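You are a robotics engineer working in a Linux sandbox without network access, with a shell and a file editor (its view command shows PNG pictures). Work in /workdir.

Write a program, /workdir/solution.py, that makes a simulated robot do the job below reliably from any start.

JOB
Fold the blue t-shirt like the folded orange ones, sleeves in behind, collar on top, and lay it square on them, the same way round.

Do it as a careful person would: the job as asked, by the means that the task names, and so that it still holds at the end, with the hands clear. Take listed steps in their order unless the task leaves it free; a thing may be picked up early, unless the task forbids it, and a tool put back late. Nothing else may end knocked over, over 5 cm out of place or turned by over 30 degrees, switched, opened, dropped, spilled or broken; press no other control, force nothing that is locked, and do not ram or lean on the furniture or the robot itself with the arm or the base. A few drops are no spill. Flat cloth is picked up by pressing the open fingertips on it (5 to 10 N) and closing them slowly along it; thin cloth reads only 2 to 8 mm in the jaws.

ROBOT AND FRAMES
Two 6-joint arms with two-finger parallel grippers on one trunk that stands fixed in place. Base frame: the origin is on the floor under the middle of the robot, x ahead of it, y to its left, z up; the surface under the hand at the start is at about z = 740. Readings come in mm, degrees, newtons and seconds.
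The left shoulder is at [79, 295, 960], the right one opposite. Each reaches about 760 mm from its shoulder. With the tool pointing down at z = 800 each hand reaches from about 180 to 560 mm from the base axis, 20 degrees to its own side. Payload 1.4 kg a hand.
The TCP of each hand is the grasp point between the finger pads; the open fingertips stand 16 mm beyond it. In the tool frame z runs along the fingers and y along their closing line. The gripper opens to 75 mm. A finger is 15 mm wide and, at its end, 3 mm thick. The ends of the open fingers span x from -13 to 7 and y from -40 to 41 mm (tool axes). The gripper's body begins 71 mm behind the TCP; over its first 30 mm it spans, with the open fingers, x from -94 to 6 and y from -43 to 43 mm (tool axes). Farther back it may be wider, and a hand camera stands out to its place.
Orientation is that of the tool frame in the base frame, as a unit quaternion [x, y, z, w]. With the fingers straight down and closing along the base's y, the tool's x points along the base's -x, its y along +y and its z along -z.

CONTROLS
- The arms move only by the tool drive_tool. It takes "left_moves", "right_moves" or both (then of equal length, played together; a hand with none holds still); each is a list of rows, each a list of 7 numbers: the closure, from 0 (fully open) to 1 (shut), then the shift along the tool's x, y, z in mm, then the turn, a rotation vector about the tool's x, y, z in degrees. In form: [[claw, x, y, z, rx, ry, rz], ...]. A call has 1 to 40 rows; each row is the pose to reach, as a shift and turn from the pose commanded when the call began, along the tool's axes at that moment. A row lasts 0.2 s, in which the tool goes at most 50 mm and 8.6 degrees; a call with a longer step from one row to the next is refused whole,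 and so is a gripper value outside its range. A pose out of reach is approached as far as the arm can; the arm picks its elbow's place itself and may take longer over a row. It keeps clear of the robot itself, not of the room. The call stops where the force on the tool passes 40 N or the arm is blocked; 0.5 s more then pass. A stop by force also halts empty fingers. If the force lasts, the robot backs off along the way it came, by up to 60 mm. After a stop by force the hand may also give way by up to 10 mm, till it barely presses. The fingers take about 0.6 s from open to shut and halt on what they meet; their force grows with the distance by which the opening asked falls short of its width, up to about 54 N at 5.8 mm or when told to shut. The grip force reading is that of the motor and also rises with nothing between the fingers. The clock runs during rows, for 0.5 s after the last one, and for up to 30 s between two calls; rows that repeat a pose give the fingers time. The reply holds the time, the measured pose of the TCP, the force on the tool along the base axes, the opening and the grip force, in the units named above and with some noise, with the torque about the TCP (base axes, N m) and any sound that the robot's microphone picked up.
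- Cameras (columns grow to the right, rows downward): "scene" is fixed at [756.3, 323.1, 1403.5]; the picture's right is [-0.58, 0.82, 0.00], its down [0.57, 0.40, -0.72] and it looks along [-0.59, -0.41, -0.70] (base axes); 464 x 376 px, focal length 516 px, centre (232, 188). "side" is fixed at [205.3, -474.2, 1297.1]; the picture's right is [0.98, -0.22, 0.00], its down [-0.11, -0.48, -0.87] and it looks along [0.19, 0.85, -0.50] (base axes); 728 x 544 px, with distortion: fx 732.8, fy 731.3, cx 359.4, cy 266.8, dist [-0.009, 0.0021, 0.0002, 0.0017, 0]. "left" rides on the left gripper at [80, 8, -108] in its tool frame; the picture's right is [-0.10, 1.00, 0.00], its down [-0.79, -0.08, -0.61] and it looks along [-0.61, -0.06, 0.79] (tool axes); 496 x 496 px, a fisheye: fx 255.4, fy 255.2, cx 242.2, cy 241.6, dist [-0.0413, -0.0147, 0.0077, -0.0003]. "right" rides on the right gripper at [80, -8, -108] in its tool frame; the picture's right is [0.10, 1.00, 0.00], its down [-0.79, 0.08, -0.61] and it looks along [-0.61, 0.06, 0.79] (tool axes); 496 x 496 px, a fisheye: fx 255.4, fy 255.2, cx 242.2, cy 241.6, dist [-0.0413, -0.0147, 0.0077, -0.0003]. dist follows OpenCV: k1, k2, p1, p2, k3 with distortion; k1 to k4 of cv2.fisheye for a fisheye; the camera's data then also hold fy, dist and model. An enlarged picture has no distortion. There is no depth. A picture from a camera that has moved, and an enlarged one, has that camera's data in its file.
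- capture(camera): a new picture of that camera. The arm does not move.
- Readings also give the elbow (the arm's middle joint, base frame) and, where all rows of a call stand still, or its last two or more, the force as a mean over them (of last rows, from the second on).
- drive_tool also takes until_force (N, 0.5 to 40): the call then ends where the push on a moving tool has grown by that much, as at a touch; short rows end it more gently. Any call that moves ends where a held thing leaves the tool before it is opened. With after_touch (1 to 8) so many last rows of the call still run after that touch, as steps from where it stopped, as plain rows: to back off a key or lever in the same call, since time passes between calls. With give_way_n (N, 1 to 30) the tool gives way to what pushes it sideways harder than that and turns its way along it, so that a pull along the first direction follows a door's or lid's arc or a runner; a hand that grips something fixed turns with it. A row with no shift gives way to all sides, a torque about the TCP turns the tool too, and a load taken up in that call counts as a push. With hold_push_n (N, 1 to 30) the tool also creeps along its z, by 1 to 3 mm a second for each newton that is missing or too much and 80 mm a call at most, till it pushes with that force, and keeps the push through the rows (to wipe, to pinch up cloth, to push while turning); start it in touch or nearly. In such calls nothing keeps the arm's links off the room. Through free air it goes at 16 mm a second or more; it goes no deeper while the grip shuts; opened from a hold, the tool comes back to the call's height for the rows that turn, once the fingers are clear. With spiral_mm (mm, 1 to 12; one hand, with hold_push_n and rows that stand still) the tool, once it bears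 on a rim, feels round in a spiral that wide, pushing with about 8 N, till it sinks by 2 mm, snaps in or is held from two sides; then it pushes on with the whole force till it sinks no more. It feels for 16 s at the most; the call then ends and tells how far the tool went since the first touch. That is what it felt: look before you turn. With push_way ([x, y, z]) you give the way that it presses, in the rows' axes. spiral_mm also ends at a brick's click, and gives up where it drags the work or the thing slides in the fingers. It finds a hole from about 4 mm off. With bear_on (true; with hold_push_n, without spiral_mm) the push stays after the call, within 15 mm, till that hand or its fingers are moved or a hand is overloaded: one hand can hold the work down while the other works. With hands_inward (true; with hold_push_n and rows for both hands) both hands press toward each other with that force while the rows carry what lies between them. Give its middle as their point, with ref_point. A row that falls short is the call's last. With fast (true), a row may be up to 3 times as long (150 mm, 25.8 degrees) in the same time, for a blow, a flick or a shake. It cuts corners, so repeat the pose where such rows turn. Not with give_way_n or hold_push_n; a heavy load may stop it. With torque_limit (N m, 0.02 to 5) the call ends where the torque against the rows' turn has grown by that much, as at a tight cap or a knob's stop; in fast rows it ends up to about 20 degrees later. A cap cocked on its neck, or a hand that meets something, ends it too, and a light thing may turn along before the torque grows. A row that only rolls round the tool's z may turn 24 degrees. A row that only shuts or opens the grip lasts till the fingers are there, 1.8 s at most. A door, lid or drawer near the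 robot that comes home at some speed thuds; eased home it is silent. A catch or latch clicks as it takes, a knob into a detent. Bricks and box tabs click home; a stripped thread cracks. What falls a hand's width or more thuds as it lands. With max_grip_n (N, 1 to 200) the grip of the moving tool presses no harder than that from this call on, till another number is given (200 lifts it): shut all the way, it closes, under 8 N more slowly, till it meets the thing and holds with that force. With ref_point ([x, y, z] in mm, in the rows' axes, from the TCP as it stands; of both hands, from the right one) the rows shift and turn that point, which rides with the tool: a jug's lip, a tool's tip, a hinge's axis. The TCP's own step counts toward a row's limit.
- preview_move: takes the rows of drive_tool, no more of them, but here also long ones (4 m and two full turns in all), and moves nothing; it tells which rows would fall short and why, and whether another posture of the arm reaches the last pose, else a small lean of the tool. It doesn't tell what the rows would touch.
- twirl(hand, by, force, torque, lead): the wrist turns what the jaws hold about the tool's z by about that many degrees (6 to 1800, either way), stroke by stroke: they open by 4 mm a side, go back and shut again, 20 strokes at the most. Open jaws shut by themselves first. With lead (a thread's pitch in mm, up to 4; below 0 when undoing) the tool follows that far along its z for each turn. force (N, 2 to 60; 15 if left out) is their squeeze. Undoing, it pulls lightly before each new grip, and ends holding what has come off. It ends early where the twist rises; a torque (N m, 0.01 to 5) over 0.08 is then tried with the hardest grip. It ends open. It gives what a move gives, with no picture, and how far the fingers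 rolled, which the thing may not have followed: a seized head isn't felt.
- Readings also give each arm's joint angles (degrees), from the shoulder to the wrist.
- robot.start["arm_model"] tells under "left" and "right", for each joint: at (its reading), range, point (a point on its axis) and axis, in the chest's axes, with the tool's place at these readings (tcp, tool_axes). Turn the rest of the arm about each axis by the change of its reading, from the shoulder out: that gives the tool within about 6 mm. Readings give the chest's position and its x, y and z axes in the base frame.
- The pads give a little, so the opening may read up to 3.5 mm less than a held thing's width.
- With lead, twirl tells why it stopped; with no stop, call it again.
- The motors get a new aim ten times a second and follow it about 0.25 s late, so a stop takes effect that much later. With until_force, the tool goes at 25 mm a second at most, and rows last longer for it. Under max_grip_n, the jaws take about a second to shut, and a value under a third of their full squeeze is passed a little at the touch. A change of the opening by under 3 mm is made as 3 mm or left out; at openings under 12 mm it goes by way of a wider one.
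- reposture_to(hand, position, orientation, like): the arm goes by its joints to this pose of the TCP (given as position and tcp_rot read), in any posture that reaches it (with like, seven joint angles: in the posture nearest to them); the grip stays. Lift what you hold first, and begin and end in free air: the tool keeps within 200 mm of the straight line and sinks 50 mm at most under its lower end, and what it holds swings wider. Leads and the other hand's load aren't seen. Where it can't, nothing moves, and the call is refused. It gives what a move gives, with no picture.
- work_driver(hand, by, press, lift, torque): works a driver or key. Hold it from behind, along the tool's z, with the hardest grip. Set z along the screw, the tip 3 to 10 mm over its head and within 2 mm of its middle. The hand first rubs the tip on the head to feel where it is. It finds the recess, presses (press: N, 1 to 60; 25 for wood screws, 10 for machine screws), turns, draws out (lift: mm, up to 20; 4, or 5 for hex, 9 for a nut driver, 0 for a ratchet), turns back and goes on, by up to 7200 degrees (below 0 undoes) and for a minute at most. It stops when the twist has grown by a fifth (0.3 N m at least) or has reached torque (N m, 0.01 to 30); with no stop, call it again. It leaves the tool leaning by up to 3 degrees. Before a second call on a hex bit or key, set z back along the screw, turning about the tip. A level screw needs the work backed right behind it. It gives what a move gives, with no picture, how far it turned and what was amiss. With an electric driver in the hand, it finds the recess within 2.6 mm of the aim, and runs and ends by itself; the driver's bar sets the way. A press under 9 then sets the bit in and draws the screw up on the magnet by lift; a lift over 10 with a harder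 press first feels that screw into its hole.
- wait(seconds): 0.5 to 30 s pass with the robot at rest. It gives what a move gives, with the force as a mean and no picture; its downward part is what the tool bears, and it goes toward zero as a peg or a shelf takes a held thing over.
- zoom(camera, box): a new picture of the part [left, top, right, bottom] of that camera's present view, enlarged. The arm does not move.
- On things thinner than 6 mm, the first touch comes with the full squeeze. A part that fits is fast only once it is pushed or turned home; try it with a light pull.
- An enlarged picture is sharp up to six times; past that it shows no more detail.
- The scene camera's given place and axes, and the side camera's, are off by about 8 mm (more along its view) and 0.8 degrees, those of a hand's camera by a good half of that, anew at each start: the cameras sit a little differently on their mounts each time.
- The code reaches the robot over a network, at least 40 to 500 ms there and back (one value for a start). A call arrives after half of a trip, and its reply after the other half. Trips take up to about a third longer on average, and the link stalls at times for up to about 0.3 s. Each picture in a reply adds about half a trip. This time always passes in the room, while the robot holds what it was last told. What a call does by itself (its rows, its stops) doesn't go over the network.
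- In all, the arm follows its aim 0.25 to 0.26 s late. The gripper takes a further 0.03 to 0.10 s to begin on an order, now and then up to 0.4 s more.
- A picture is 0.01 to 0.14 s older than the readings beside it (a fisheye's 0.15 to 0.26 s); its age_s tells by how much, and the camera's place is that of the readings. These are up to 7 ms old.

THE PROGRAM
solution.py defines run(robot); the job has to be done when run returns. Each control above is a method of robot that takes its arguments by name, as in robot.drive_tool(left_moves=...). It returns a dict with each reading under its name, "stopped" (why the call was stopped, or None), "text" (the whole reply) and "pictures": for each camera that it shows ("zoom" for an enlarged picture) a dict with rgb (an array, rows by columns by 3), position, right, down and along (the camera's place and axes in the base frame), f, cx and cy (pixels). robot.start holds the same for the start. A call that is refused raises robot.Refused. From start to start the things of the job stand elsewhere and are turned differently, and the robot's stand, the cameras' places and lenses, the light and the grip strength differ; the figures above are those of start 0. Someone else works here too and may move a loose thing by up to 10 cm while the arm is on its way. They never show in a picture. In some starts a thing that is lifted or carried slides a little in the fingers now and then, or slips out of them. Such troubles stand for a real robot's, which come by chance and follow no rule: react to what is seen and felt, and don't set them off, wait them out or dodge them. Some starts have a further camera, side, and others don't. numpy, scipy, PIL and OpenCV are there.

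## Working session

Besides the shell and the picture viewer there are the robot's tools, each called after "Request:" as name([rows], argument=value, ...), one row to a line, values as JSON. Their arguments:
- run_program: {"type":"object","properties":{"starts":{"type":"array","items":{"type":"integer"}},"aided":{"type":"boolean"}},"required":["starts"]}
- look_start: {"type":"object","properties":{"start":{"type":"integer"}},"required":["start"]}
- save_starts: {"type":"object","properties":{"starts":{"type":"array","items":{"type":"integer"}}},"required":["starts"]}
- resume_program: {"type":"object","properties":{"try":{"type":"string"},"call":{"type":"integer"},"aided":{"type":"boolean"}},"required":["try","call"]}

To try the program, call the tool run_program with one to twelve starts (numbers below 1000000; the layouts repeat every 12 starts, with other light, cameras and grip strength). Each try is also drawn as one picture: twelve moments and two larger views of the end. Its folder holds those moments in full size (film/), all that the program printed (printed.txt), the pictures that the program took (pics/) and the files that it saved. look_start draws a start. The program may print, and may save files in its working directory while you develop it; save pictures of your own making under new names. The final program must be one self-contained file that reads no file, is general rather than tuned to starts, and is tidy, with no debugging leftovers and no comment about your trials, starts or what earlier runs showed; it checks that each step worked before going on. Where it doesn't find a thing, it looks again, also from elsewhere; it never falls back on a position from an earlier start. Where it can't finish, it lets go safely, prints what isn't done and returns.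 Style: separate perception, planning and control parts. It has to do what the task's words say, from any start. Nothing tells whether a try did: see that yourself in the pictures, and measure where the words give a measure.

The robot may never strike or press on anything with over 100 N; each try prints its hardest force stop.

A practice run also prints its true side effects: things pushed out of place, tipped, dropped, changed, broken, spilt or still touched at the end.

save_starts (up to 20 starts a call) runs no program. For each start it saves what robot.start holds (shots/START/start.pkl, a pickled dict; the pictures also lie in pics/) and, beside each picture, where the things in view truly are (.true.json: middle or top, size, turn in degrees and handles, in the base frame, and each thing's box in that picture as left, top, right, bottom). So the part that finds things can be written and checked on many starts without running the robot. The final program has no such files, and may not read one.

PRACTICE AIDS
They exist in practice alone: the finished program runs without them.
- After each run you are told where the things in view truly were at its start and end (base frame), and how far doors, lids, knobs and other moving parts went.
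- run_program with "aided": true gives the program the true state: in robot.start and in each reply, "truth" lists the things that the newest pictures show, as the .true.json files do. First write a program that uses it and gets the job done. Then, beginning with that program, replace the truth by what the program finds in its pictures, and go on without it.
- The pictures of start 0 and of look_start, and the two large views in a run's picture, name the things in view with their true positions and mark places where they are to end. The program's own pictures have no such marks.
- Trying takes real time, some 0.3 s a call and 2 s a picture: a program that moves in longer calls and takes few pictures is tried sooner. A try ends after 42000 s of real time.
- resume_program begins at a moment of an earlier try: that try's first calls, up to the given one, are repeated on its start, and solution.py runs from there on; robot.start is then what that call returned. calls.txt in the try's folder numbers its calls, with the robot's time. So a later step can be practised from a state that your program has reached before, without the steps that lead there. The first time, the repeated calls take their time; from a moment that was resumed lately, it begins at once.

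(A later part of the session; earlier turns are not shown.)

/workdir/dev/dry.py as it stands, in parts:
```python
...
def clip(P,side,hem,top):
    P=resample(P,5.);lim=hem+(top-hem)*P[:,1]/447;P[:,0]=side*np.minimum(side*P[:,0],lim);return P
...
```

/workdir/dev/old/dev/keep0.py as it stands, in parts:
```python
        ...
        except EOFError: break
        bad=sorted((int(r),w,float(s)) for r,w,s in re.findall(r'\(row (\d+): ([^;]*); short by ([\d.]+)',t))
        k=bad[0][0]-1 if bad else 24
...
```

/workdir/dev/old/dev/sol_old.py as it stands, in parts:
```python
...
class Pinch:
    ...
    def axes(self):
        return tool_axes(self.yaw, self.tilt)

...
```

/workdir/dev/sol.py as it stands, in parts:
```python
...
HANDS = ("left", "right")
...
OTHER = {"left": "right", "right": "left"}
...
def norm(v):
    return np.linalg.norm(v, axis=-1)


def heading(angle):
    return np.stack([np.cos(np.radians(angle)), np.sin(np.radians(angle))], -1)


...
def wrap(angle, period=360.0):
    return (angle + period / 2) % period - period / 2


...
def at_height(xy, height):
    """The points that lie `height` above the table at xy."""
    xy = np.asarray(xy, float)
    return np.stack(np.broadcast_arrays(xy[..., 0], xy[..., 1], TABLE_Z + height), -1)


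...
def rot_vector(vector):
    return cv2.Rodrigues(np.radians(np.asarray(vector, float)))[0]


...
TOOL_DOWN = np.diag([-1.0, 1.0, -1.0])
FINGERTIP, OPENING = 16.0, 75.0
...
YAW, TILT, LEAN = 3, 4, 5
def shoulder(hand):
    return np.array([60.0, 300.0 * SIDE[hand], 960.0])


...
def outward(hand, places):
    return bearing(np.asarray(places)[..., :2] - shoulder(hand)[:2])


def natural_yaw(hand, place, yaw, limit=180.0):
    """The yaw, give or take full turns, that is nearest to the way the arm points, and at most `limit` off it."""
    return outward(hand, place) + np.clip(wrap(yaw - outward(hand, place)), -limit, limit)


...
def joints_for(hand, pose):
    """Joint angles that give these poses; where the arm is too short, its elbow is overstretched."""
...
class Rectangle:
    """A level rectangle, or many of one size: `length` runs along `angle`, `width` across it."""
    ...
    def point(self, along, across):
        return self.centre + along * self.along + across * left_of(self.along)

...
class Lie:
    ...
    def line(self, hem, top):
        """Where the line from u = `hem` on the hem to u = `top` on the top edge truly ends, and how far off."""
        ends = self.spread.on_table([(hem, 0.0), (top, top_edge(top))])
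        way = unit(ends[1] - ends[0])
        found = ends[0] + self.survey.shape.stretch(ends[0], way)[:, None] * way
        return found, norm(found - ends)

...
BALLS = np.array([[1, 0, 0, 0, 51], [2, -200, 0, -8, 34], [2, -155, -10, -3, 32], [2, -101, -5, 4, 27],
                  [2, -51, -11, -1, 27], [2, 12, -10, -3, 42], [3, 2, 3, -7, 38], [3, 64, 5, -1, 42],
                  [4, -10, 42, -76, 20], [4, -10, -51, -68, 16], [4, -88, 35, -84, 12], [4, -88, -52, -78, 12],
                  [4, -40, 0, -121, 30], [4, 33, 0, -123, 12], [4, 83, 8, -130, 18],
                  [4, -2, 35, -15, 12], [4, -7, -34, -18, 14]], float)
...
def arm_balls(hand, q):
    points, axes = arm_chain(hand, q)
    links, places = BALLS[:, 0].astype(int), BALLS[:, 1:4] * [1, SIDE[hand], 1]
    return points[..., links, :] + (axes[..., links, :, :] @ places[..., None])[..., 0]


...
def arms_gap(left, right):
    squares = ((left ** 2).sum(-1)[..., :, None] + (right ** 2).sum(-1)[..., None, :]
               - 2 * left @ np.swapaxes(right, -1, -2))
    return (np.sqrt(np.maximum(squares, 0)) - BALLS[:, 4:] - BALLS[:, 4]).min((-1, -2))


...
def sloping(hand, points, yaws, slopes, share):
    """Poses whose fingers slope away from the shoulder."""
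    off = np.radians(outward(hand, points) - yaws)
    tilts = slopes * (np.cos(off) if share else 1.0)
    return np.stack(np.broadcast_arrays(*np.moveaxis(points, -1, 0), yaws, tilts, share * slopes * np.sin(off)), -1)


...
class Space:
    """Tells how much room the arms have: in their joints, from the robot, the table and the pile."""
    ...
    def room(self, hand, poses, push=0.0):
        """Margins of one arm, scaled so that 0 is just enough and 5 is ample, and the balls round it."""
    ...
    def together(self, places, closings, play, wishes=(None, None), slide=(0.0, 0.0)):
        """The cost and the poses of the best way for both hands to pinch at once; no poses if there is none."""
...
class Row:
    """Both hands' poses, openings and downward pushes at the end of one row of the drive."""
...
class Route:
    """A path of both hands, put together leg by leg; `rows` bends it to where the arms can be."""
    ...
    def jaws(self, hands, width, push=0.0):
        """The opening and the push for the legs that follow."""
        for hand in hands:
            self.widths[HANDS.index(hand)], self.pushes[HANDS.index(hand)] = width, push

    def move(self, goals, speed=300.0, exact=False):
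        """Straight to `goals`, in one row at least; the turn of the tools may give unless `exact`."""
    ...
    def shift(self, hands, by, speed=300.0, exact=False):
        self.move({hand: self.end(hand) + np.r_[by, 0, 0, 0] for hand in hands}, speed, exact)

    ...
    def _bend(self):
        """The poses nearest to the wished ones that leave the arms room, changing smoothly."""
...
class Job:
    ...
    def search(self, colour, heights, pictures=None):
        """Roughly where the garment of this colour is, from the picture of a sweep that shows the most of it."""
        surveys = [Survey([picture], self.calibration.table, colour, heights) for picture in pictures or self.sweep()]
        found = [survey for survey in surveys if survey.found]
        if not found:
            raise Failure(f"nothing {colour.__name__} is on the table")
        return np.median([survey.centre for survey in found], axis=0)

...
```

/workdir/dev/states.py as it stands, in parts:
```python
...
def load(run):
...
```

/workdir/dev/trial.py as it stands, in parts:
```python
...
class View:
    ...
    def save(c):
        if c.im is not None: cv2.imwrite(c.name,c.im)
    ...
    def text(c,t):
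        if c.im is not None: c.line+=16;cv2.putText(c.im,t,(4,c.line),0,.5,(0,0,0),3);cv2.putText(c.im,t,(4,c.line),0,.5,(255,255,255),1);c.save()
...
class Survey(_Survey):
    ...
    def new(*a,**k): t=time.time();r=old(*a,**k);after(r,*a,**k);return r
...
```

View /tmp/m1.png

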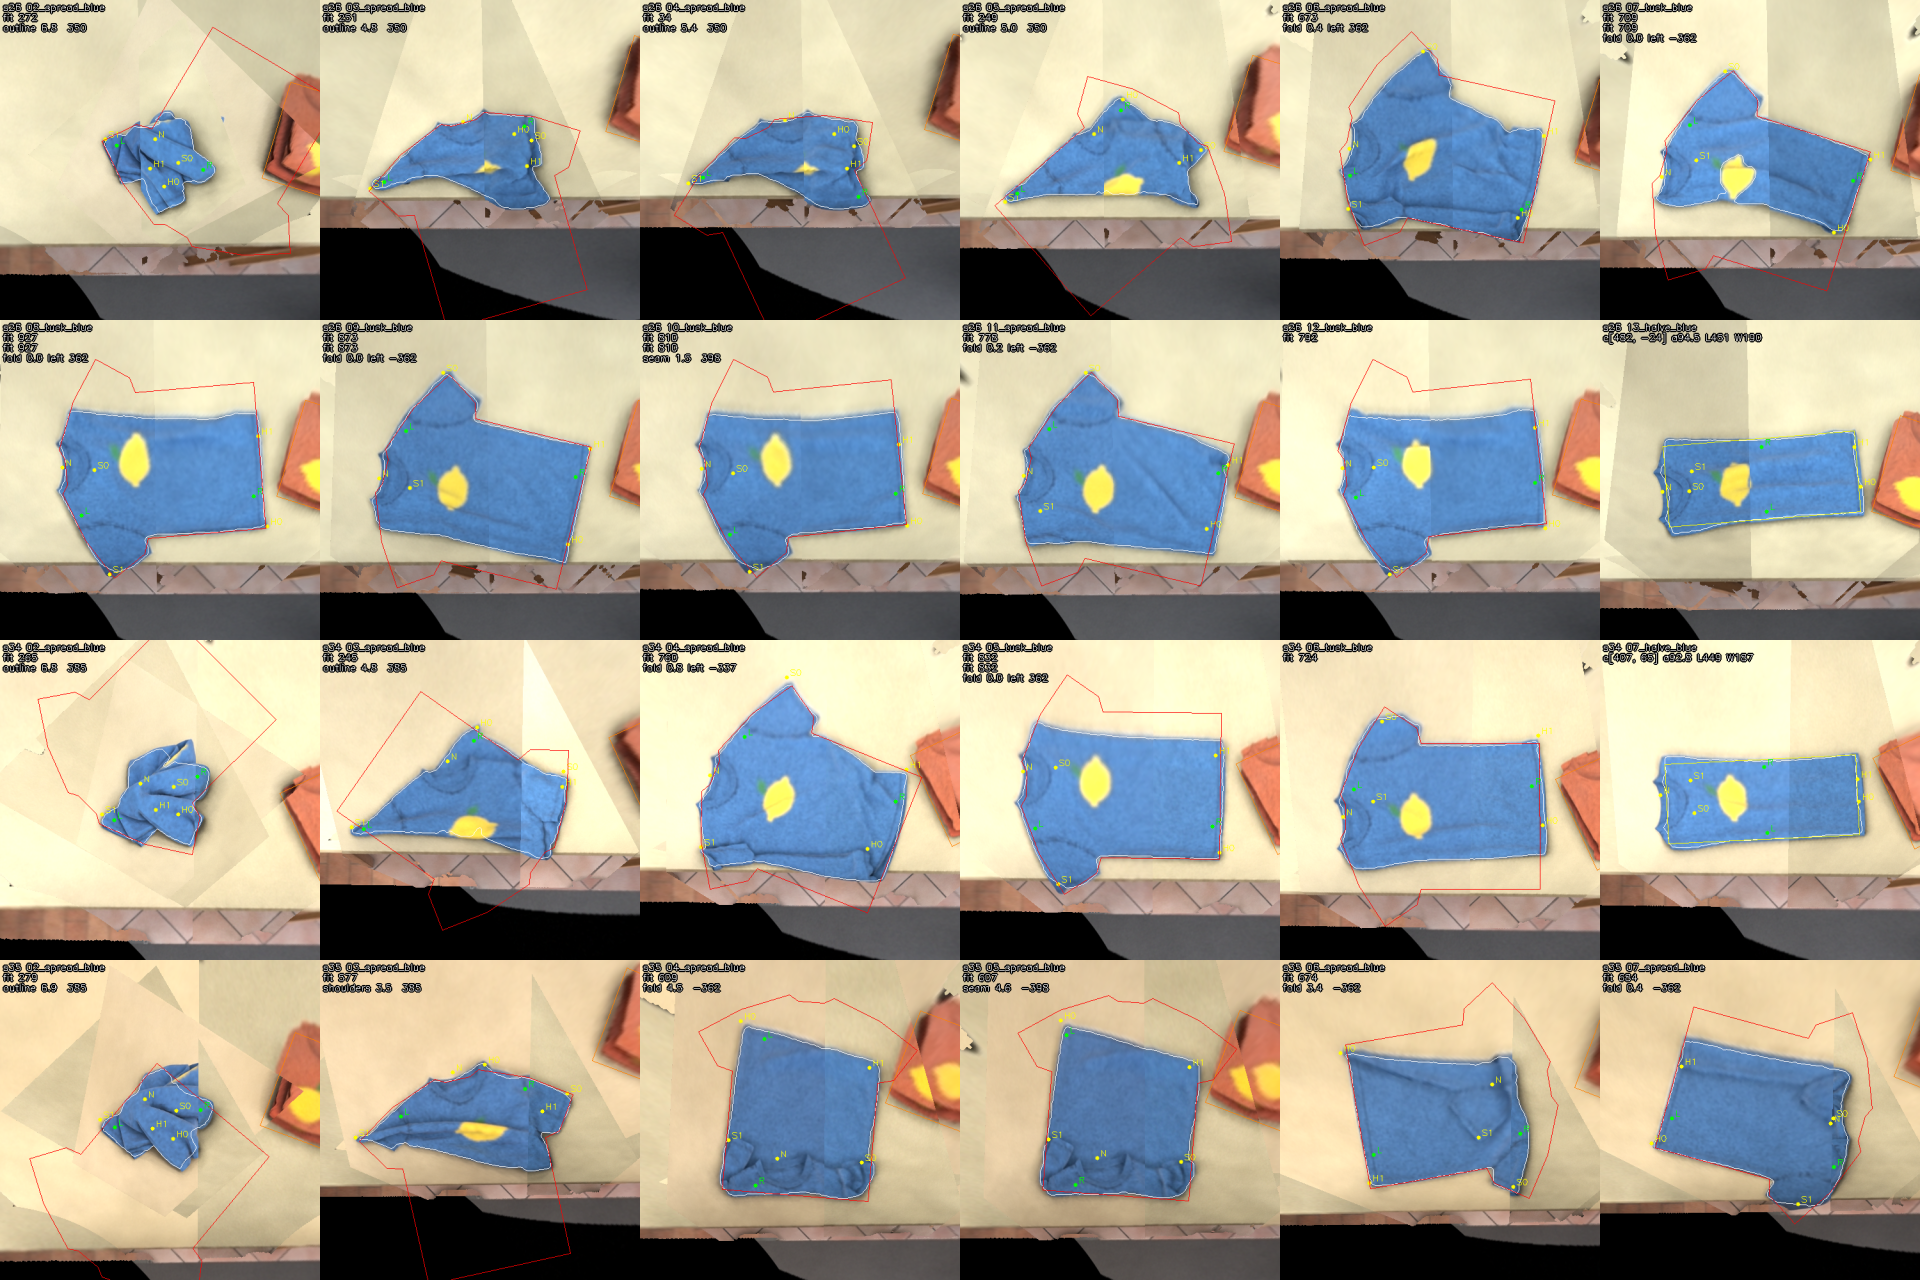

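View /tmp/m2.png

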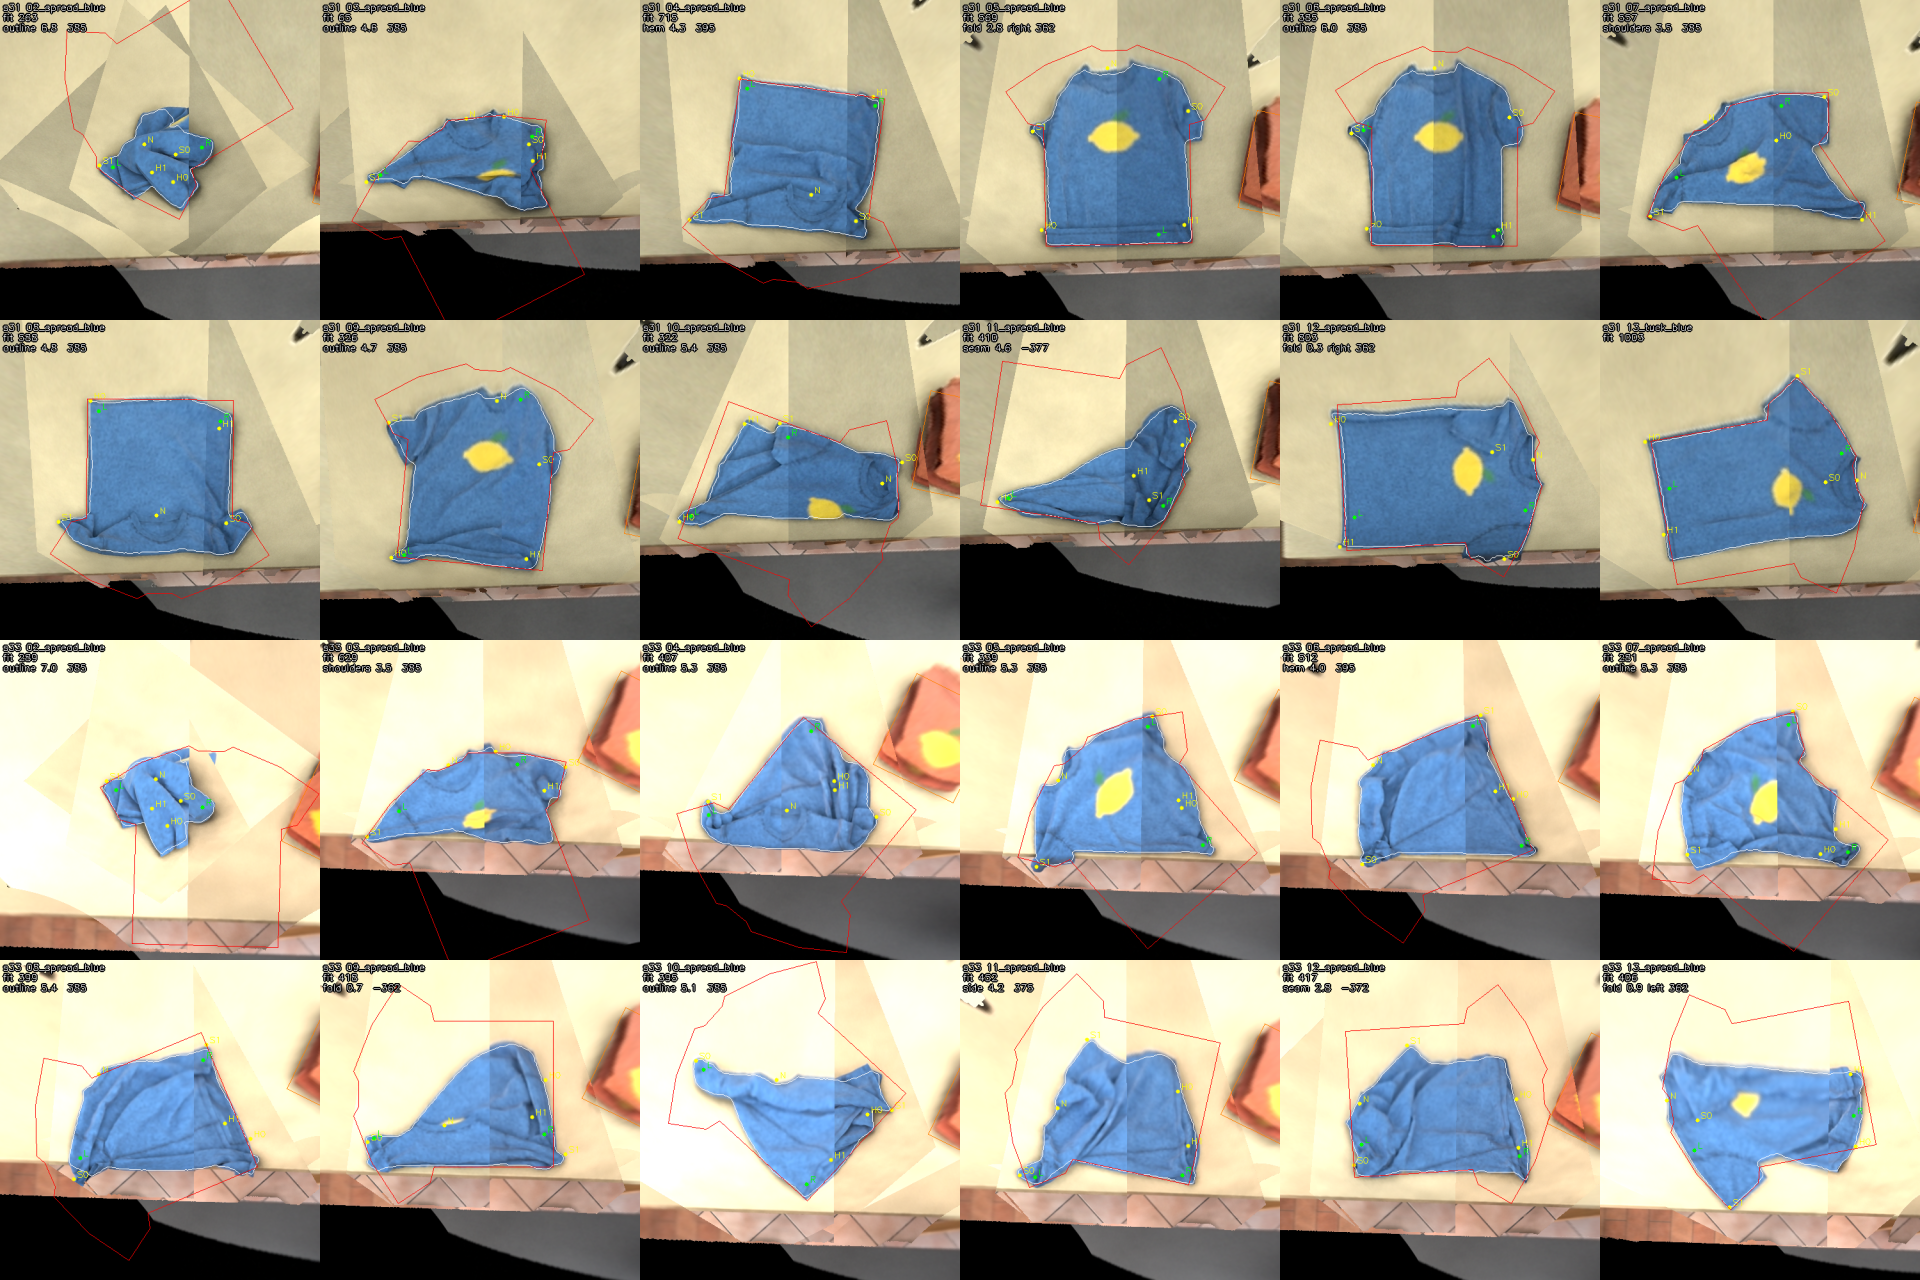

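```bash
mkdir -p /workdir/dev/old/src_ctx6 && cp /workdir/src/*.py /workdir/dev/sol.py /workdir/dev/trial.py /workdir/dev/old/src_ctx6/ && cd /workdir
cat > /tmp/fr.py <<'E'
import sys,pickle,glob
sys.path.insert(0,'/workdir/dev')
from sol import *
np.set_printoptions(precision=2,suppress=True,linewidth=200)
def calls(f):
    with open(f,'rb') as h:
        while True:
            try: yield pickle.load(h)
            except EOFError: return
def q_of(hand,place,axes):
    tip=place+FINGERTIP*axes[:,2];yaw,lean,tilt=Rotation.from_matrix(axes@TOOL_DOWN).as_euler("ZXY",degrees=True)
    return joints_for(hand,np.r_[tip,yaw,-tilt,lean])
D=[]
for s in range(24,36):
    C=list(calls(f'/workdir/runs/018_start{s}/calls.pkl'))
    st=[f for f in sorted(glob.glob(f'/workdir/runs/018_start{s}/state_*'))]
    if not st: continue
    states={int(f.split('state_')[1][:3]):pickle.load(open(f,'rb'))['aims'] for f in st}
    aims=None;tracks={h:[] for h in HANDS};last=0
    for n,name,kw,r in C:
        for k in sorted(states):
            if last<=k<n: aims=list(states[k])
        last=n
        if aims is None or name!='drive_tool': continue
        for i,h in enumerate(HANDS):
            o,F=aims[i]
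            for row in kw[h+'_moves']:
                a=(o+F@row[1:4],F@rot_vector(row[4:]));tracks[h].append(q_of(h,*a))
            aims[i]=a;q=np.delete(np.array(r[h+'_joint angles']),2)
            if r['stopped'] or 'out of reach' in r['text']: aims[i]=(np.array(r[h+'_position']),Rotation.from_quat(r[h+'_tcp_rot']).as_matrix());tracks[h]=[];continue
            if len(tracks[h])>8 and a[0][2]>800: D.append((s,i,np.array(tracks[h][-40:]),q,r[h+'_grip_width'],np.array(r[h+'_position'])-a[0]))
pickle.dump(D,open('/tmp/fr.pkl','wb'))
print(len(D))
import PIL.Image,PIL.ImageDraw
im=PIL.Image.new('RGB',(1500,800),'white');d=PIL.ImageDraw.Draw(im)
for j in range(6):
    ox,oy=250+500*(j%3),200+400*(j//3);d.line([ox-240,oy,ox+240,oy],fill='gray');d.line([ox,oy-190,ox,oy+190],fill='gray');d.text((ox-240,oy-190),f'J{j+1} y: 1deg=60px',fill='black')
    for s,i,T,q,w,e in D:
        t=T[:,j];v=np.diff(t);k=len(v)-1
        while k>0 and abs(v[k])<1e-2:k-=1
        m=k
        while m>0 and v[m-1]*np.sign(v[k])>-1e-2:m-=1
        run=t[-1]-t[m];x=np.sign(run)*np.log1p(abs(run))*55;y=(q[j]-t[-1])*60
        d.ellipse([ox+x-2,oy-y-2,ox+x+2,oy-y+2],fill='red' if i else 'blue')
im.save('/tmp/fr.png')
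E=np.array([x[5] for x in D]);print(E.mean(0),E.std(0))
E
python3 /tmp/fr.py
```

```text
1189
[-0.59 -0.02 -2.13] [2.43 7.91 3.27]
```

View /tmp/fr.png

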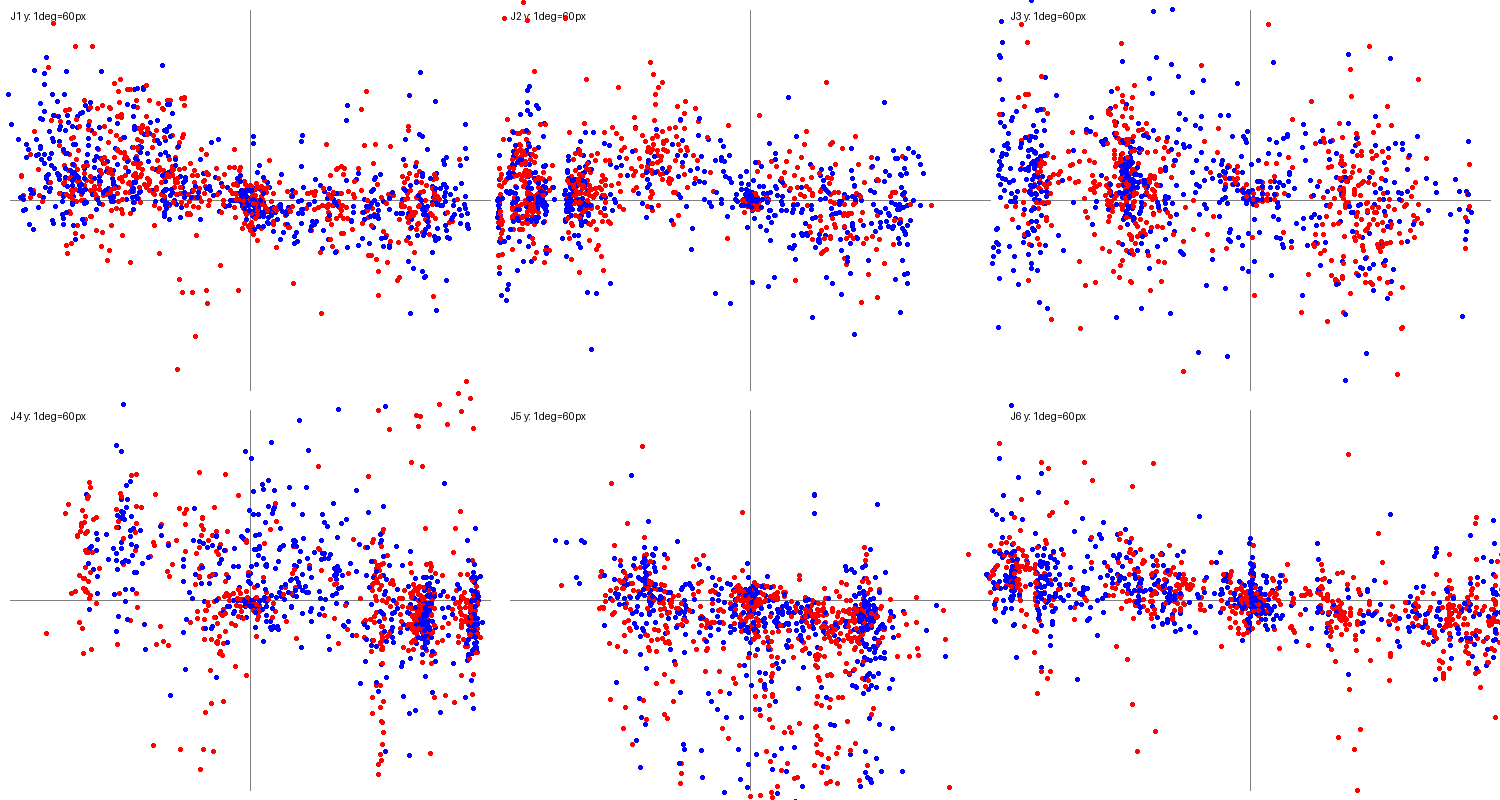

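```bash
cd /workdir && cat > /tmp/fr2.py <<'E'
import sys,pickle,glob,re,ast
sys.path.insert(0,'/workdir/dev')
from sol import *
np.set_printoptions(precision=1,suppress=True,linewidth=200)
D=pickle.load(open('/tmp/fr.pkl','rb'))
for s in range(24,36):
  for i in (0,1):
    E=np.array([x[5] for x in D if x[4]>20 and x[0]==s and x[1]==i])
    if len(E): print(s,i,len(E),E.mean(0),E.std(0),end='   ')
  print()
R=[]
for s in range(24,36):
    for l in open(f'/workdir/runs/018_start{s}/log.txt'):
        if l.startswith('>> pinch'):
            for m in re.findall(r"\('[lr]'.*?\)",l):
                h,p,_,e,w=ast.literal_eval(m);hand='left' if h=='l' else 'right'
                if w>20 or max(map(abs,e))>40: continue
                o=outward(hand,np.array(p[:2]));rel=wrap(p[2]-o)
                R.append([s,norm(np.array(p[:2])-shoulder(hand)[:2]),rel,p[3],np.array(e[:2])@heading(o),np.array(e[:2])@heading(o+90),e[2],w,np.array(e[:2])@heading(p[2]),np.array(e[:2])@heading(p[2]+90)])
R=np.array(R);print(len(R))
for lo,hi in((0,1),(1,15),(15,26),(26,50)):
    m=(R[:,3]>=lo)&(R[:,3]<hi);print('tilt',lo,hi,m.sum(),'rad,tan,z,w,along yaw,closing',R[m,4:].mean(0),R[m,4:].std(0))
for lo,hi in((200,350),(350,450),(450,520),(520,700)):
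    m=(R[:,1]>=lo)&(R[:,1]<hi);print('r',lo,hi,m.sum(),R[m,4:].mean(0),R[m,4:].std(0))
for lo,hi in((-120,-60),(-60,-20),(-20,20),(20,60),(60,120)):
    m=(R[:,2]>=lo)&(R[:,2]<hi);print('rel',lo,hi,m.sum(),R[m,4:].mean(0),R[m,4:].std(0))
E
python3 /tmp/fr2.py
```

```text
24 0 22 [ 0.1 -0.4 -1. ] [1.3 1.4 1.1]   24 1 22 [ 0.3  0.2 -0.2] [1.2 0.9 1.8]   
25 0 28 [ 0.5 -2.8  0. ] [1.6 6.7 5.2]   25 1 28 [ 0.8  0.4 -1.7] [3.9 5.6 4. ]   
26 0 27 [ 0.3 -0.6 -0.9] [1.4 1.3 1.9]   26 1 27 [ 0.2  0.4 -0.1] [1.1 1.6 2. ]   
27 0 18 [-0.1 -0.5 -1.1] [1.4 1.9 2.2]   27 1 18 [-0.4  0.6 -1. ] [1.5 1.5 2.1]   

29 0 42 [ 0.8 -0.1 -0.3] [0.8 0.5 0.3]   29 1 42 [ 0.  -0.3 -0.7] [0.3 0.2 0.7]   
30 0 33 [ 0.1  0.2 -0.8] [2.2 1.9 2.9]   30 1 33 [-0.   0.5 -1. ] [2.4 2.5 2.2]   
31 0 26 [ 0.  -0.3 -1.5] [2.5 2.7 2.4]   31 1 26 [ 1.  -0.1 -0.5] [2.1 2.6 1.7]   
32 0 44 [-0.3 -0.1 -0.5] [1.  0.8 1.2]   32 1 44 [-0.4  0.1 -0.4] [1.3 1.  1.5]   
33 0 31 [ 0.7  0.  -0.5] [1.9 1.5 1.4]   33 1 31 [ 0.4  0.2 -1.3] [2.  1.7 1.7]   
34 0 24 [-0.4  0.  -1.3] [1.2 1.4 1.7]   34 1 24 [-0.6 -0.   1.9] [3.  2.8 3.7]   
35 0 22 [-0.3  0.  -1. ] [1.7 1.5 1.6]   35 1 21 [ 1.3  0.6 -0.6] [1.6 1.1 2.4]   
242
tilt 0 1 175 rad,tan,z,w,along yaw,closing [-2.2  1.2 -0.6  4.7  0.9  1.9] [6.1 2.8 3.1 1.5 2.2 6.5]
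tilt 1 15 11 rad,tan,z,w,along yaw,closing [ 1.3  1.1  1.4  6.6 -0.5  0.4] [3.7 5.5 4.1 1.4 2.7 6.2]
tilt 15 26 26 rad,tan,z,w,along yaw,closing [-1.5  1.   0.4  5.1 -0.8  2.9] [8.  6.4 3.6 1.7 4.3 9. ]
tilt 26 50 30 rad,tan,z,w,along yaw,closing [0.3 1.1 3.2 6.1 0.1 2. ] [6.4 7.3 4.5 3.  4.  8.7]
r 200 350 72 [-1.8  0.9  0.1  4.8  0.8  1. ] [5.4 2.7 1.8 1.4 1.9 5.9]
r 350 450 69 [-1.7  1.3  0.1  4.9  0.7  2.9] [6.1 3.1 4.1 2.1 2.3 6.1]
r 450 520 53 [-2.1  0.7 -1.3  5.   0.5  1.1] [7.  3.8 3.5 1.9 2.8 7.6]
r 520 700 48 [-0.8  1.7  1.6  5.3 -0.2  2.9] [7.3 7.  4.5 2.1 4.3 8.9]
rel -120 -60 40 [-2.6 -0.6 -0.9  4.2  0.3 -2.6] [5.5 1.7 2.2 1.2 2.1 5.4]
rel -60 -20 23 [1.7 1.4 1.4 4.7 0.9 2. ] [5.6 5.6 3.5 1.8 3.8 7. ]
rel -20 20 43 [1.1 2.8 2.5 5.8 0.6 2.8] [3.3 6.6 4.8 2.3 3.4 6.7]
rel 20 60 48 [-1.8  1.1  0.3  5.5 -0.1  2.2] [6.5 4.4 3.2 2.  3.7 6.9]
rel 60 120 86 [-3.6  1.1 -1.2  4.7  0.9  3.6] [7.1 2.2 3.  1.6 1.9 7.2]
```

```bash
cd /workdir && cat dev/dry.py | head -70 && cat > /tmp/hm.py <<'E'
import sys,pickle,time
sys.path.insert(0,'/workdir/dev')
from sol import *
import sol
np.set_printoptions(precision=0,suppress=True,linewidth=200)
d=pickle.load(open('/workdir/runs/018_start34/state_104_halve.pkl','rb'));C=d['calibration'];C.errors={h:np.zeros(12) for h in HANDS}
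S=Space(C)
ARC=((0.06,0.3),(0.25,0.68),(0.5,0.82),(0.75,0.64),(0.93,0.27),(1,0))
def settle(hand,place,height,yaw,share):
    slopes=np.arange(0.0,86.0,5.0)
    poses=sloping(hand,at_height(place,height),natural_yaw(hand,place,yaw),slopes,share)
    return poses[np.argmax(np.minimum(S.room(hand,poses)[0].min(-1),9)-slopes/30)]
def hem(c,up,far):
    B=Rectangle(np.array(c,float),up,470,200);u=B.along
    P=[B.point(-235+32,s*82) for s in(1,-1)];P.sort(key=lambda p:p[0]);P={OTHER[far]:P[0],far:P[1]}
    cost,poses=S.together([P[h] for h in HANDS],[up]*2,30,slide=25*u)
    if not poses: return -9,9
    r=Route(S,Row(np.array([poses[h] for h in HANDS]),np.zeros(2),np.zeros(2)))
    for sh,ri in ARC:
        g={}
        for h in HANDS:
            pl=P[h]+sh*375*u;y0=poses[h][YAW];ideal=y0+wrap(up+90-y0,180)
            y1=ideal+np.clip(wrap(outward(h,P[h]+375*u)-ideal),-20,20)
            g[h]=settle(h,pl,22+ri*187,y0+sh*(y1-y0),1.0 if sh>.2 else .5)
        r.move(g)
    r.jaws(HANDS,30.);r.shift(HANDS,np.r_[40*u,0])
    return r._bend()[0],cost
for up in(-90,-105,-75):
  for far in HANDS:
    print('up',up,'far',far)
    for x in(440,410,380,350):
        print(x,*[ '%5.1f/%3.1f'%hem((x,y),up,far) for y in range(120,-121,-40)])
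E
python3 /tmp/hm.py
```

```text
"""planner dry run: the cloth is a polygon that does what it should"""
import sys;sys.path.insert(0,'/workdir/dev')
from fake import *
def synth2(P,printed=None):
    S=Survey.__new__(Survey);S.grid=g=Grid(P.mean(0)-450,P.mean(0)+450,CELL);S.cut_off=False
    S._describe(filled(g,P),norm(g.points-printed)<47 if printed is not None else np.zeros(g.shape,bool));return S
def clip(P,side,hem,top):
    P=resample(P,5.);lim=hem+(top-hem)*P[:,1]/447;P[:,0]=side*np.minimum(side*P[:,0],lim);return P
class Dry(Job):
    def __init__(s,st,collar,face):
        s.fake=Fake(st%8);s.fake.verbose=False;C=load_cal(f'013_start{st}')
        if st==8: C.table=replace(C.table.facing(heading(45)),length=1300.);C.table.centre=C.table.point(-(1300-load_cal('013_start8').table.facing(heading(45)).length)/2,0)
        s.calibration=C;s.arms=Arms(s.fake,C);s.space=s.arms.space;s.space.pile=replace(pile_of(C,st),length=234,width=205);s.planner=Planner(s.space);s.laid=None;s.kinds=[];s.shapes=[];s.marks=[]
        s.fake.reply0=s.fake.reply;s.fake.reply=lambda:{**s.fake.reply0(),**{h+'_grip_width':5. if s.closed[h] else 60. for h in HANDS}};s.closed={h:False for h in HANDS}
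        d=s.fake.drive_tool
        def drive(**kw):
            for h in HANDS: s.closed[h]=kw[h+'_moves'][-1][0]>.95
            return d(**kw)
        s.fake.drive_tool=drive
        H=s.planner.home;print(' home',H.span.middle,H.span.angle,H.travel,round(H.cost,1));s.whereabouts=H.span.middle
        s.sp=Spread(H.span.moved(150).middle,H.span.angle+90*collar);s.face=face;s.own=clip(SHIRT,1 if s.sp.across@heading(H.span.angle)<0 else -1,150,150)
        P=s.planner;sp=P.spreading
        def spreading(lie,holds,start):
            r=sp(lie,holds,start);s.last=r;h,poses,lay,col=r;s.marks+=[p[:2] for p in poses.values()]
            print('  ',h.kind,round(h.cost,1),'rank',[id(x) for x in holds].index(id(h)),'lay',lay.span.middle,lay.span.angle,lay.travel,round(lay.cost,1),col,[p[3:5] for p in poses.values()]);return r
        P.spreading=spreading;pl=P.packet_lay
        def packet_lay(*a): s.pl=r=pl(*a);print('   packet',r.span.middle,r.span.angle,r.travel,round(r.cost,1),np.array(r.span.yaws));return r
        P.packet_lay=packet_lay
    def get_bearings(s): pass
    def look_at_pile(s,p): s.go(s.overlook(p))
    def go(s,poses):
        with s.arms.route() as r: r.move(poses,QUICK)
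    def look_at_shirt(s,heights=FLAT):
        s.go(s.overlook(s.whereabouts) if heights==STACKED else {h:survey_pose(h,s.whereabouts) for h in HANDS});P=s.sp.on_table(s.own);s.shapes.append(P)
        return synth2(P,s.sp.on_table(PRINT) if s.face else None)
    def pull_taut(s,span,h): return span.gap+10
    def spread(s,survey=None):
        if survey: print('   REJECTED');raise SystemExit
        r=super().spread();h,poses,lay,col=s.last
        own=s.sp.own(h.spots);side=np.sign(own[0,0]);top='left' if norm(poses['left'][:2]-h.spots[1])<1 else 'right'
        ang=lay.span.angle+90*SIDE[top];back=np.sign(lay.travel)*heading(lay.span.angle);was=np.sign(h.body@heading(Span.held_by(poses).angle))
        if was!=np.sign(lay.travel): s.face=not s.face
        sp=Spread(np.zeros(2),ang);side=-np.sign(sp.across@back)
        s.sp=Spread(lay.span.middle-25*back-sp.on_table((side*abs(own[:,0]).mean(),own[:,1].mean())),ang);s.own=clip(SHIRT,side,*(abs(own[:,0])));s.side=side
        return r
    def tuck(s):
        r=super().tuck();s.own=clip(s.own,-s.side,HEM_FOLD,TOP_FOLD);print('   tucked');return r
    def pinch(s,poses,*a):
        s.marks+=[p[:2] for p in poses.values()];print('      pinch',*[np.round(p[[0,1,3,4]]) for p in poses.values()]);super().pinch(poses,*a)
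    def halve(s):
        r=super().halve()
        if r==s.stack:
            s.own=s.own.copy();s.own[:,1]=np.maximum(s.own[:,1],226);sp=Spread(np.zeros(2),s.pl.span.angle);s.sp=Spread(s.pl.span.moved(-GRIP).middle-sp.on_table((0,226)),sp.angle)
        return r
    def tow(s,t):
        super().tow(t);(a,_,w0),(b,_,w1)=t.stops[0],t.stops[-1];R=rot_z(w1-w0)[:2,:2];s.sp=Spread(b+R@(s.sp.origin-a),s.sp.angle+w1-w0)
        print('   tow',t.hand,a,round(w0),'->',b,round(w1),'pile',round(s.space.pile.angle));s.marks+=[p for p,_,_ in t.stops]
    def set_down(s): print('   SET DOWN');traceback.print_exc(limit=-3);raise SystemExit
def picture(J,name):
    im=np.full((400,500,3),255,np.uint8);T=lambda P:np.stack([250-np.asarray(P)[...,1]/3.6,330-np.asarray(P)[...,0]/3.6],-1).astype(np.int32)
    cv2.polylines(im,[T(J.calibration.table.corners()),T(np.array([[163,437],[163,-437],[-100,-437],[-100,437]]))],True,(0,0,0));cv2.fillPoly(im,[T(J.space.pile.corners())],(80,160,255))
    for k,P in enumerate(J.shapes): cv2.polylines(im,[T(P)],True,[(200,200,200),(255,0,0),(0,160,0),(0,0,255),(200,0,200),(200,160,0),(0,120,200),(0,0,0)][k%8],1)
    for p in J.marks: cv2.circle(im,tuple(T(p).tolist()),2,(0,0,0),-1)
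    cv2.putText(im,name,(5,390),0,.6,(0,0,0),1);return im
if __name__=='__main__':
    ims=[]
    for a in sys.argv[2:]:
        st,collar,face=a.split(',');print('LAYOUT',a);t=time.time();J=Dry(int(st),int(collar),int(face))
        try: J.do()
        except SystemExit: pass
up -90 far left
440  -9.0/9.0  -9.0/9.0   2.0/1.7   1.3/1.2  -4.0/0.9  -4.2/0.8 -27.6/1.0
410  -9.0/9.0  -9.0/9.0   2.0/2.2  -0.6/1.5   3.2/1.1   1.4/0.9 -14.8/0.8
380  -9.0/9.0  -9.0/9.0  -9.0/9.0  -9.0/9.0   4.3/2.2   1.9/0.7  -1.7/0.8
350  -9.0/9.0  -9.0/9.0  -9.0/9.0  -9.0/9.0  -9.0/9.0  -8.0/2.0  -0.9/1.1
up -90 far right
440  -9.0/9.0  -9.0/9.0  -9.0/9.0  -9.0/9.0  -9.0/9.0  -9.0/9.0  -9.0/9.0
410  -9.0/9.0  -9.0/9.0  -9.0/9.0  -9.0/9.0  -9.0/9.0  -9.0/9.0   3.2/2.8
380  -9.0/9.0  -9.0/9.0  -9.0/9.0  -9.0/9.0  -9.0/9.0   4.1/3.4   4.2/2.6
350  -9.0/9.0  -9.0/9.0  -9.0/9.0  -9.0/9.0  -9.0/9.0  -9.0/9.0  -9.0/9.0
up -105 far left
440  -9.0/9.0  -9.0/9.0  -9.0/9.0  -9.0/9.0   2.7/1.8  -1.5/1.5 -15.6/1.3
410  -9.0/9.0  -9.0/9.0  -9.0/9.0  -9.0/9.0 -14.6/1.6  -1.6/1.4  -5.5/1.3
380  -9.0/9.0  -9.0/9.0  -9.0/9.0 -11.9/1.9  -1.7/1.5  -1.9/1.2  -8.0/1.4
350  -9.0/9.0  -9.0/9.0  -9.0/9.0  -9.0/9.0  -1.1/2.5  -8.0/1.6  -8.0/1.0
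up -105 far right
440  -9.0/9.0  -9.0/9.0  -9.0/9.0  -9.0/9.0  -9.0/9.0  -9.0/9.0  -9.0/9.0
410  -9.0/9.0  -9.0/9.0  -9.0/9.0  -9.0/9.0  -9.0/9.0  -9.0/9.0  -9.0/9.0
380  -9.0/9.0  -9.0/9.0  -9.0/9.0  -9.0/9.0  -9.0/9.0   4.4/3.8   1.3/2.6
350  -9.0/9.0  -9.0/9.0  -9.0/9.0  -9.0/9.0  -9.0/9.0 -20.5/3.5 -11.0/3.2
up -75 far left
440  -9.0/9.0   3.1/1.5  -0.9/1.4  -1.6/0.9   1.5/0.6  -9.8/0.7 -36.3/0.7
410  -9.0/9.0  -9.0/9.0  -9.0/9.0   3.2/1.5 -10.5/1.2   1.2/1.0 -19.9/1.0
380  -9.0/9.0  -9.0/9.0  -9.0/9.0  -9.0/9.0  -9.6/4.1   0.6/2.0  -2.4/2.0
350  -9.0/9.0  -9.0/9.0  -9.0/9.0  -9.0/9.0  -9.0/9.0  -9.0/9.0  -9.0/9.0
up -75 far right
440  -9.0/9.0  -9.0/9.0  -9.0/9.0  -9.0/9.0  -9.0/9.0   1.6/2.1  -7.8/1.5
410  -9.0/9.0  -9.0/9.0  -9.0/9.0  -9.0/9.0  -9.0/9.0   2.2/4.4  -0.1/2.9
380  -9.0/9.0  -9.0/9.0  -9.0/9.0  -9.0/9.0  -9.0/9.0  -9.0/9.0  -9.0/9.0
350  -9.0/9.0  -9.0/9.0  -9.0/9.0  -9.0/9.0  -9.0/9.0  -9.0/9.0  -9.0/9.0
```

```bash
cd /workdir && cat > /tmp/ko.py <<'E'
import sys,pickle,glob,re
sys.path.insert(0,'/workdir/dev')
from sol import *
np.set_printoptions(precision=0,suppress=True,linewidth=220)
def calls(f):
    with open(f,'rb') as h:
        while True:
            try: yield pickle.load(h)
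            except EOFError: return
def q_of(hand,place,axes):
    tip=place+FINGERTIP*axes[:,2];yaw,lean,tilt=Rotation.from_matrix(axes@TOOL_DOWN).as_euler("ZXY",degrees=True)
    return joints_for(hand,np.r_[tip,yaw,-tilt,lean])
def pair(a,b):
    g=norm(a[:,None]-b)-BALLS[:,4:]-BALLS[:,4];i,j=np.unravel_index(g.argmin(),g.shape);return f'{g.min():.0f}({i},{j})'
ok=[]
for s in range(24,36):
    C=list(calls(f'/workdir/runs/018_start{s}/calls.pkl'))
    st=sorted(glob.glob(f'/workdir/runs/018_start{s}/state_*'))
    states={int(f.split('state_')[1][:3]):pickle.load(open(f,'rb'))['aims'] for f in st}
    aims=None;last=0
    for n,name,kw,r in C:
        for k in sorted(states):
            if last<=k<n: aims=list(states[k])
        last=n
        if aims is None or name!='drive_tool': continue
        B=[];M=[]
        for i,h in enumerate(HANDS):
            o,F=aims[i];T=[]
            for row in kw[h+'_moves']:
                a=(o+F@row[1:4],F@rot_vector(row[4:]));T.append(q_of(h,*a))
            aims[i]=a;B.append(arm_balls(h,np.array(T)));M.append(arm_balls(h,np.delete(np.array(r[h+'_joint angles']),2)))
            if r['stopped'] or 'out of reach' in r['text']: aims[i]=(np.array(r[h+'_position']),Rotation.from_quat(r[h+'_tcp_rot']).as_matrix())
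        g=arms_gap(*B)
        if 'out of reach' in r['text']:
            t=[l for l in r['text'].split('\n') if 'out of reach' in l][0];k=int(re.search(r'row (\d+)',t).group(1))-1
            print(s,n,t[:5],t[t.index('('):][:90],'| cmd',[pair(B[0][j],B[1][j]) for j in range(max(k-2,0),k+1)],'meas',pair(*M),'Lcmd/Rmeas',pair(B[0][k],M[1]),'Lmeas/Rcmd',pair(M[0],B[1][k]))
        elif g.min()<22: k=g.argmin();ok.append((s,n,int(k),pair(B[0][k],B[1][k])))
print(ok)
E
python3 /tmp/ko.py; grep -h PREVIEW runs/018_start*/log.txt | cut -c1-200 | sort | uniq -c | sort -rn | head -20
```

```text
24 189 right (row 2: the arm would meet the other arm; short by 4.0 mm and 0.0 degrees) | cmd ['28(0,5)', '18(0,7)'] meas 22(0,7) Lcmd/Rmeas 23(0,7) Lmeas/Rcmd 16(0,7)
27 140 right (row 2: the arm would meet the other arm; short by 4.0 mm and 0.0 degrees) | cmd ['25(0,5)', '16(0,5)'] meas 15(0,5) Lcmd/Rmeas 16(0,5) Lmeas/Rcmd 15(0,5)
34 112 left  (row 28: the arm would meet the other arm; short by 8.0 mm and 2.0 degrees) | cmd ['13(7,4)', '12(7,4)', '13(12,14)'] meas 11(7,4) Lcmd/Rmeas 16(7,4) Lmeas/Rcmd 7(7,4)
34 114 left  (row 1: the arm would meet the other arm; short by 8.0 mm and 1.0 degrees) | cmd ['11(7,4)'] meas 10(7,4) Lcmd/Rmeas 10(7,4) Lmeas/Rcmd 11(7,4)
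[(24, 118, 25, '15(0,7)'), (24, 120, 1, '17(0,7)'), (24, 187, 23, '18(0,7)'), (24, 193, 0, '21(0,7)'), (24, 201, 24, '16(3,7)'), (24, 203, 1, '16(3,7)'), (25, 174, 30, '13(11,14)'), (25, 176, 9, '13(11,14)'), (26, 184, 30, '-2(11,14)'), (26, 186, 3, '11(11,14)'), (27, 46, 25, '17(14,6)'), (27, 62, 3, '21(5,7)'), (27, 138, 25, '21(0,5)'), (27, 144, 0, '15(0,5)'), (31, 213, 33, '-9(14,7)'), (31, 215, 4, '19(14,7)'), (32, 80, 23, '13(7,0)'), (32, 82, 1, '13(7,0)'), (32, 100, 23, '14(7,0)'), (32, 102, 1, '13(7,0)'), (32, 132, 5, '20(7,0)'), (34, 116, 0, '10(7,4)'), (34, 118, 0, '16(11,13)'), (35, 81, 23, '14(0,5)'), (35, 83, 0, '16(0,5)'), (35, 145, 26, '18(14,10)'), (35, 147, 5, '11(5,7)')]
      3 PREVIEW right hand would fall short: row 3, 4 (row 3: the arm would meet the other arm; short by 13.0 mm and 1.0 degrees; no clear posture reaches the last pose from here; it does with the tool turned
      3 PREVIEW right hand would fall short: row 3 (row 3: the arm would meet the other arm; short by 21.0 mm and 0.0 degrees; no clear posture reaches the last pose from here; it does with the tool turned by
      3 PREVIEW left hand would fall short: row 4, 5 (row 4: the arm would meet the other arm; short by 12.0 mm and 0.0 degrees; no clear posture reaches the last pose from here; it does with the tool turned 
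      1 PREVIEW right hand would fall short: row 24, 25 (row 24: the arm would meet the other arm; short by 38.0 mm and 2.0 degrees; another posture of the arm reaches the last pose)
      1 PREVIEW right hand would fall short: row 24, 25 (row 24: the arm would meet the other arm; short by 14.0 mm and 0.0 degrees; another posture of the arm reaches the last pose)
      1 PREVIEW left hand would fall short: row 24, 25 (row 24: the arm would meet the other arm; short by 54.0 mm and 2.0 degrees; another posture of the arm reaches the last pose)
      1 PREVIEW left hand would fall short: row 23, 24, 25 (row 23: the arm would meet the other arm; short by 26.0 mm and 1.0 degrees; another posture of the arm reaches the last pose)
      1 PREVIEW left hand would fall short: row 2 (row 2: the arm would meet the other arm; short by 11.0 mm and 0.0 degrees; another posture of the arm reaches the last pose)
```

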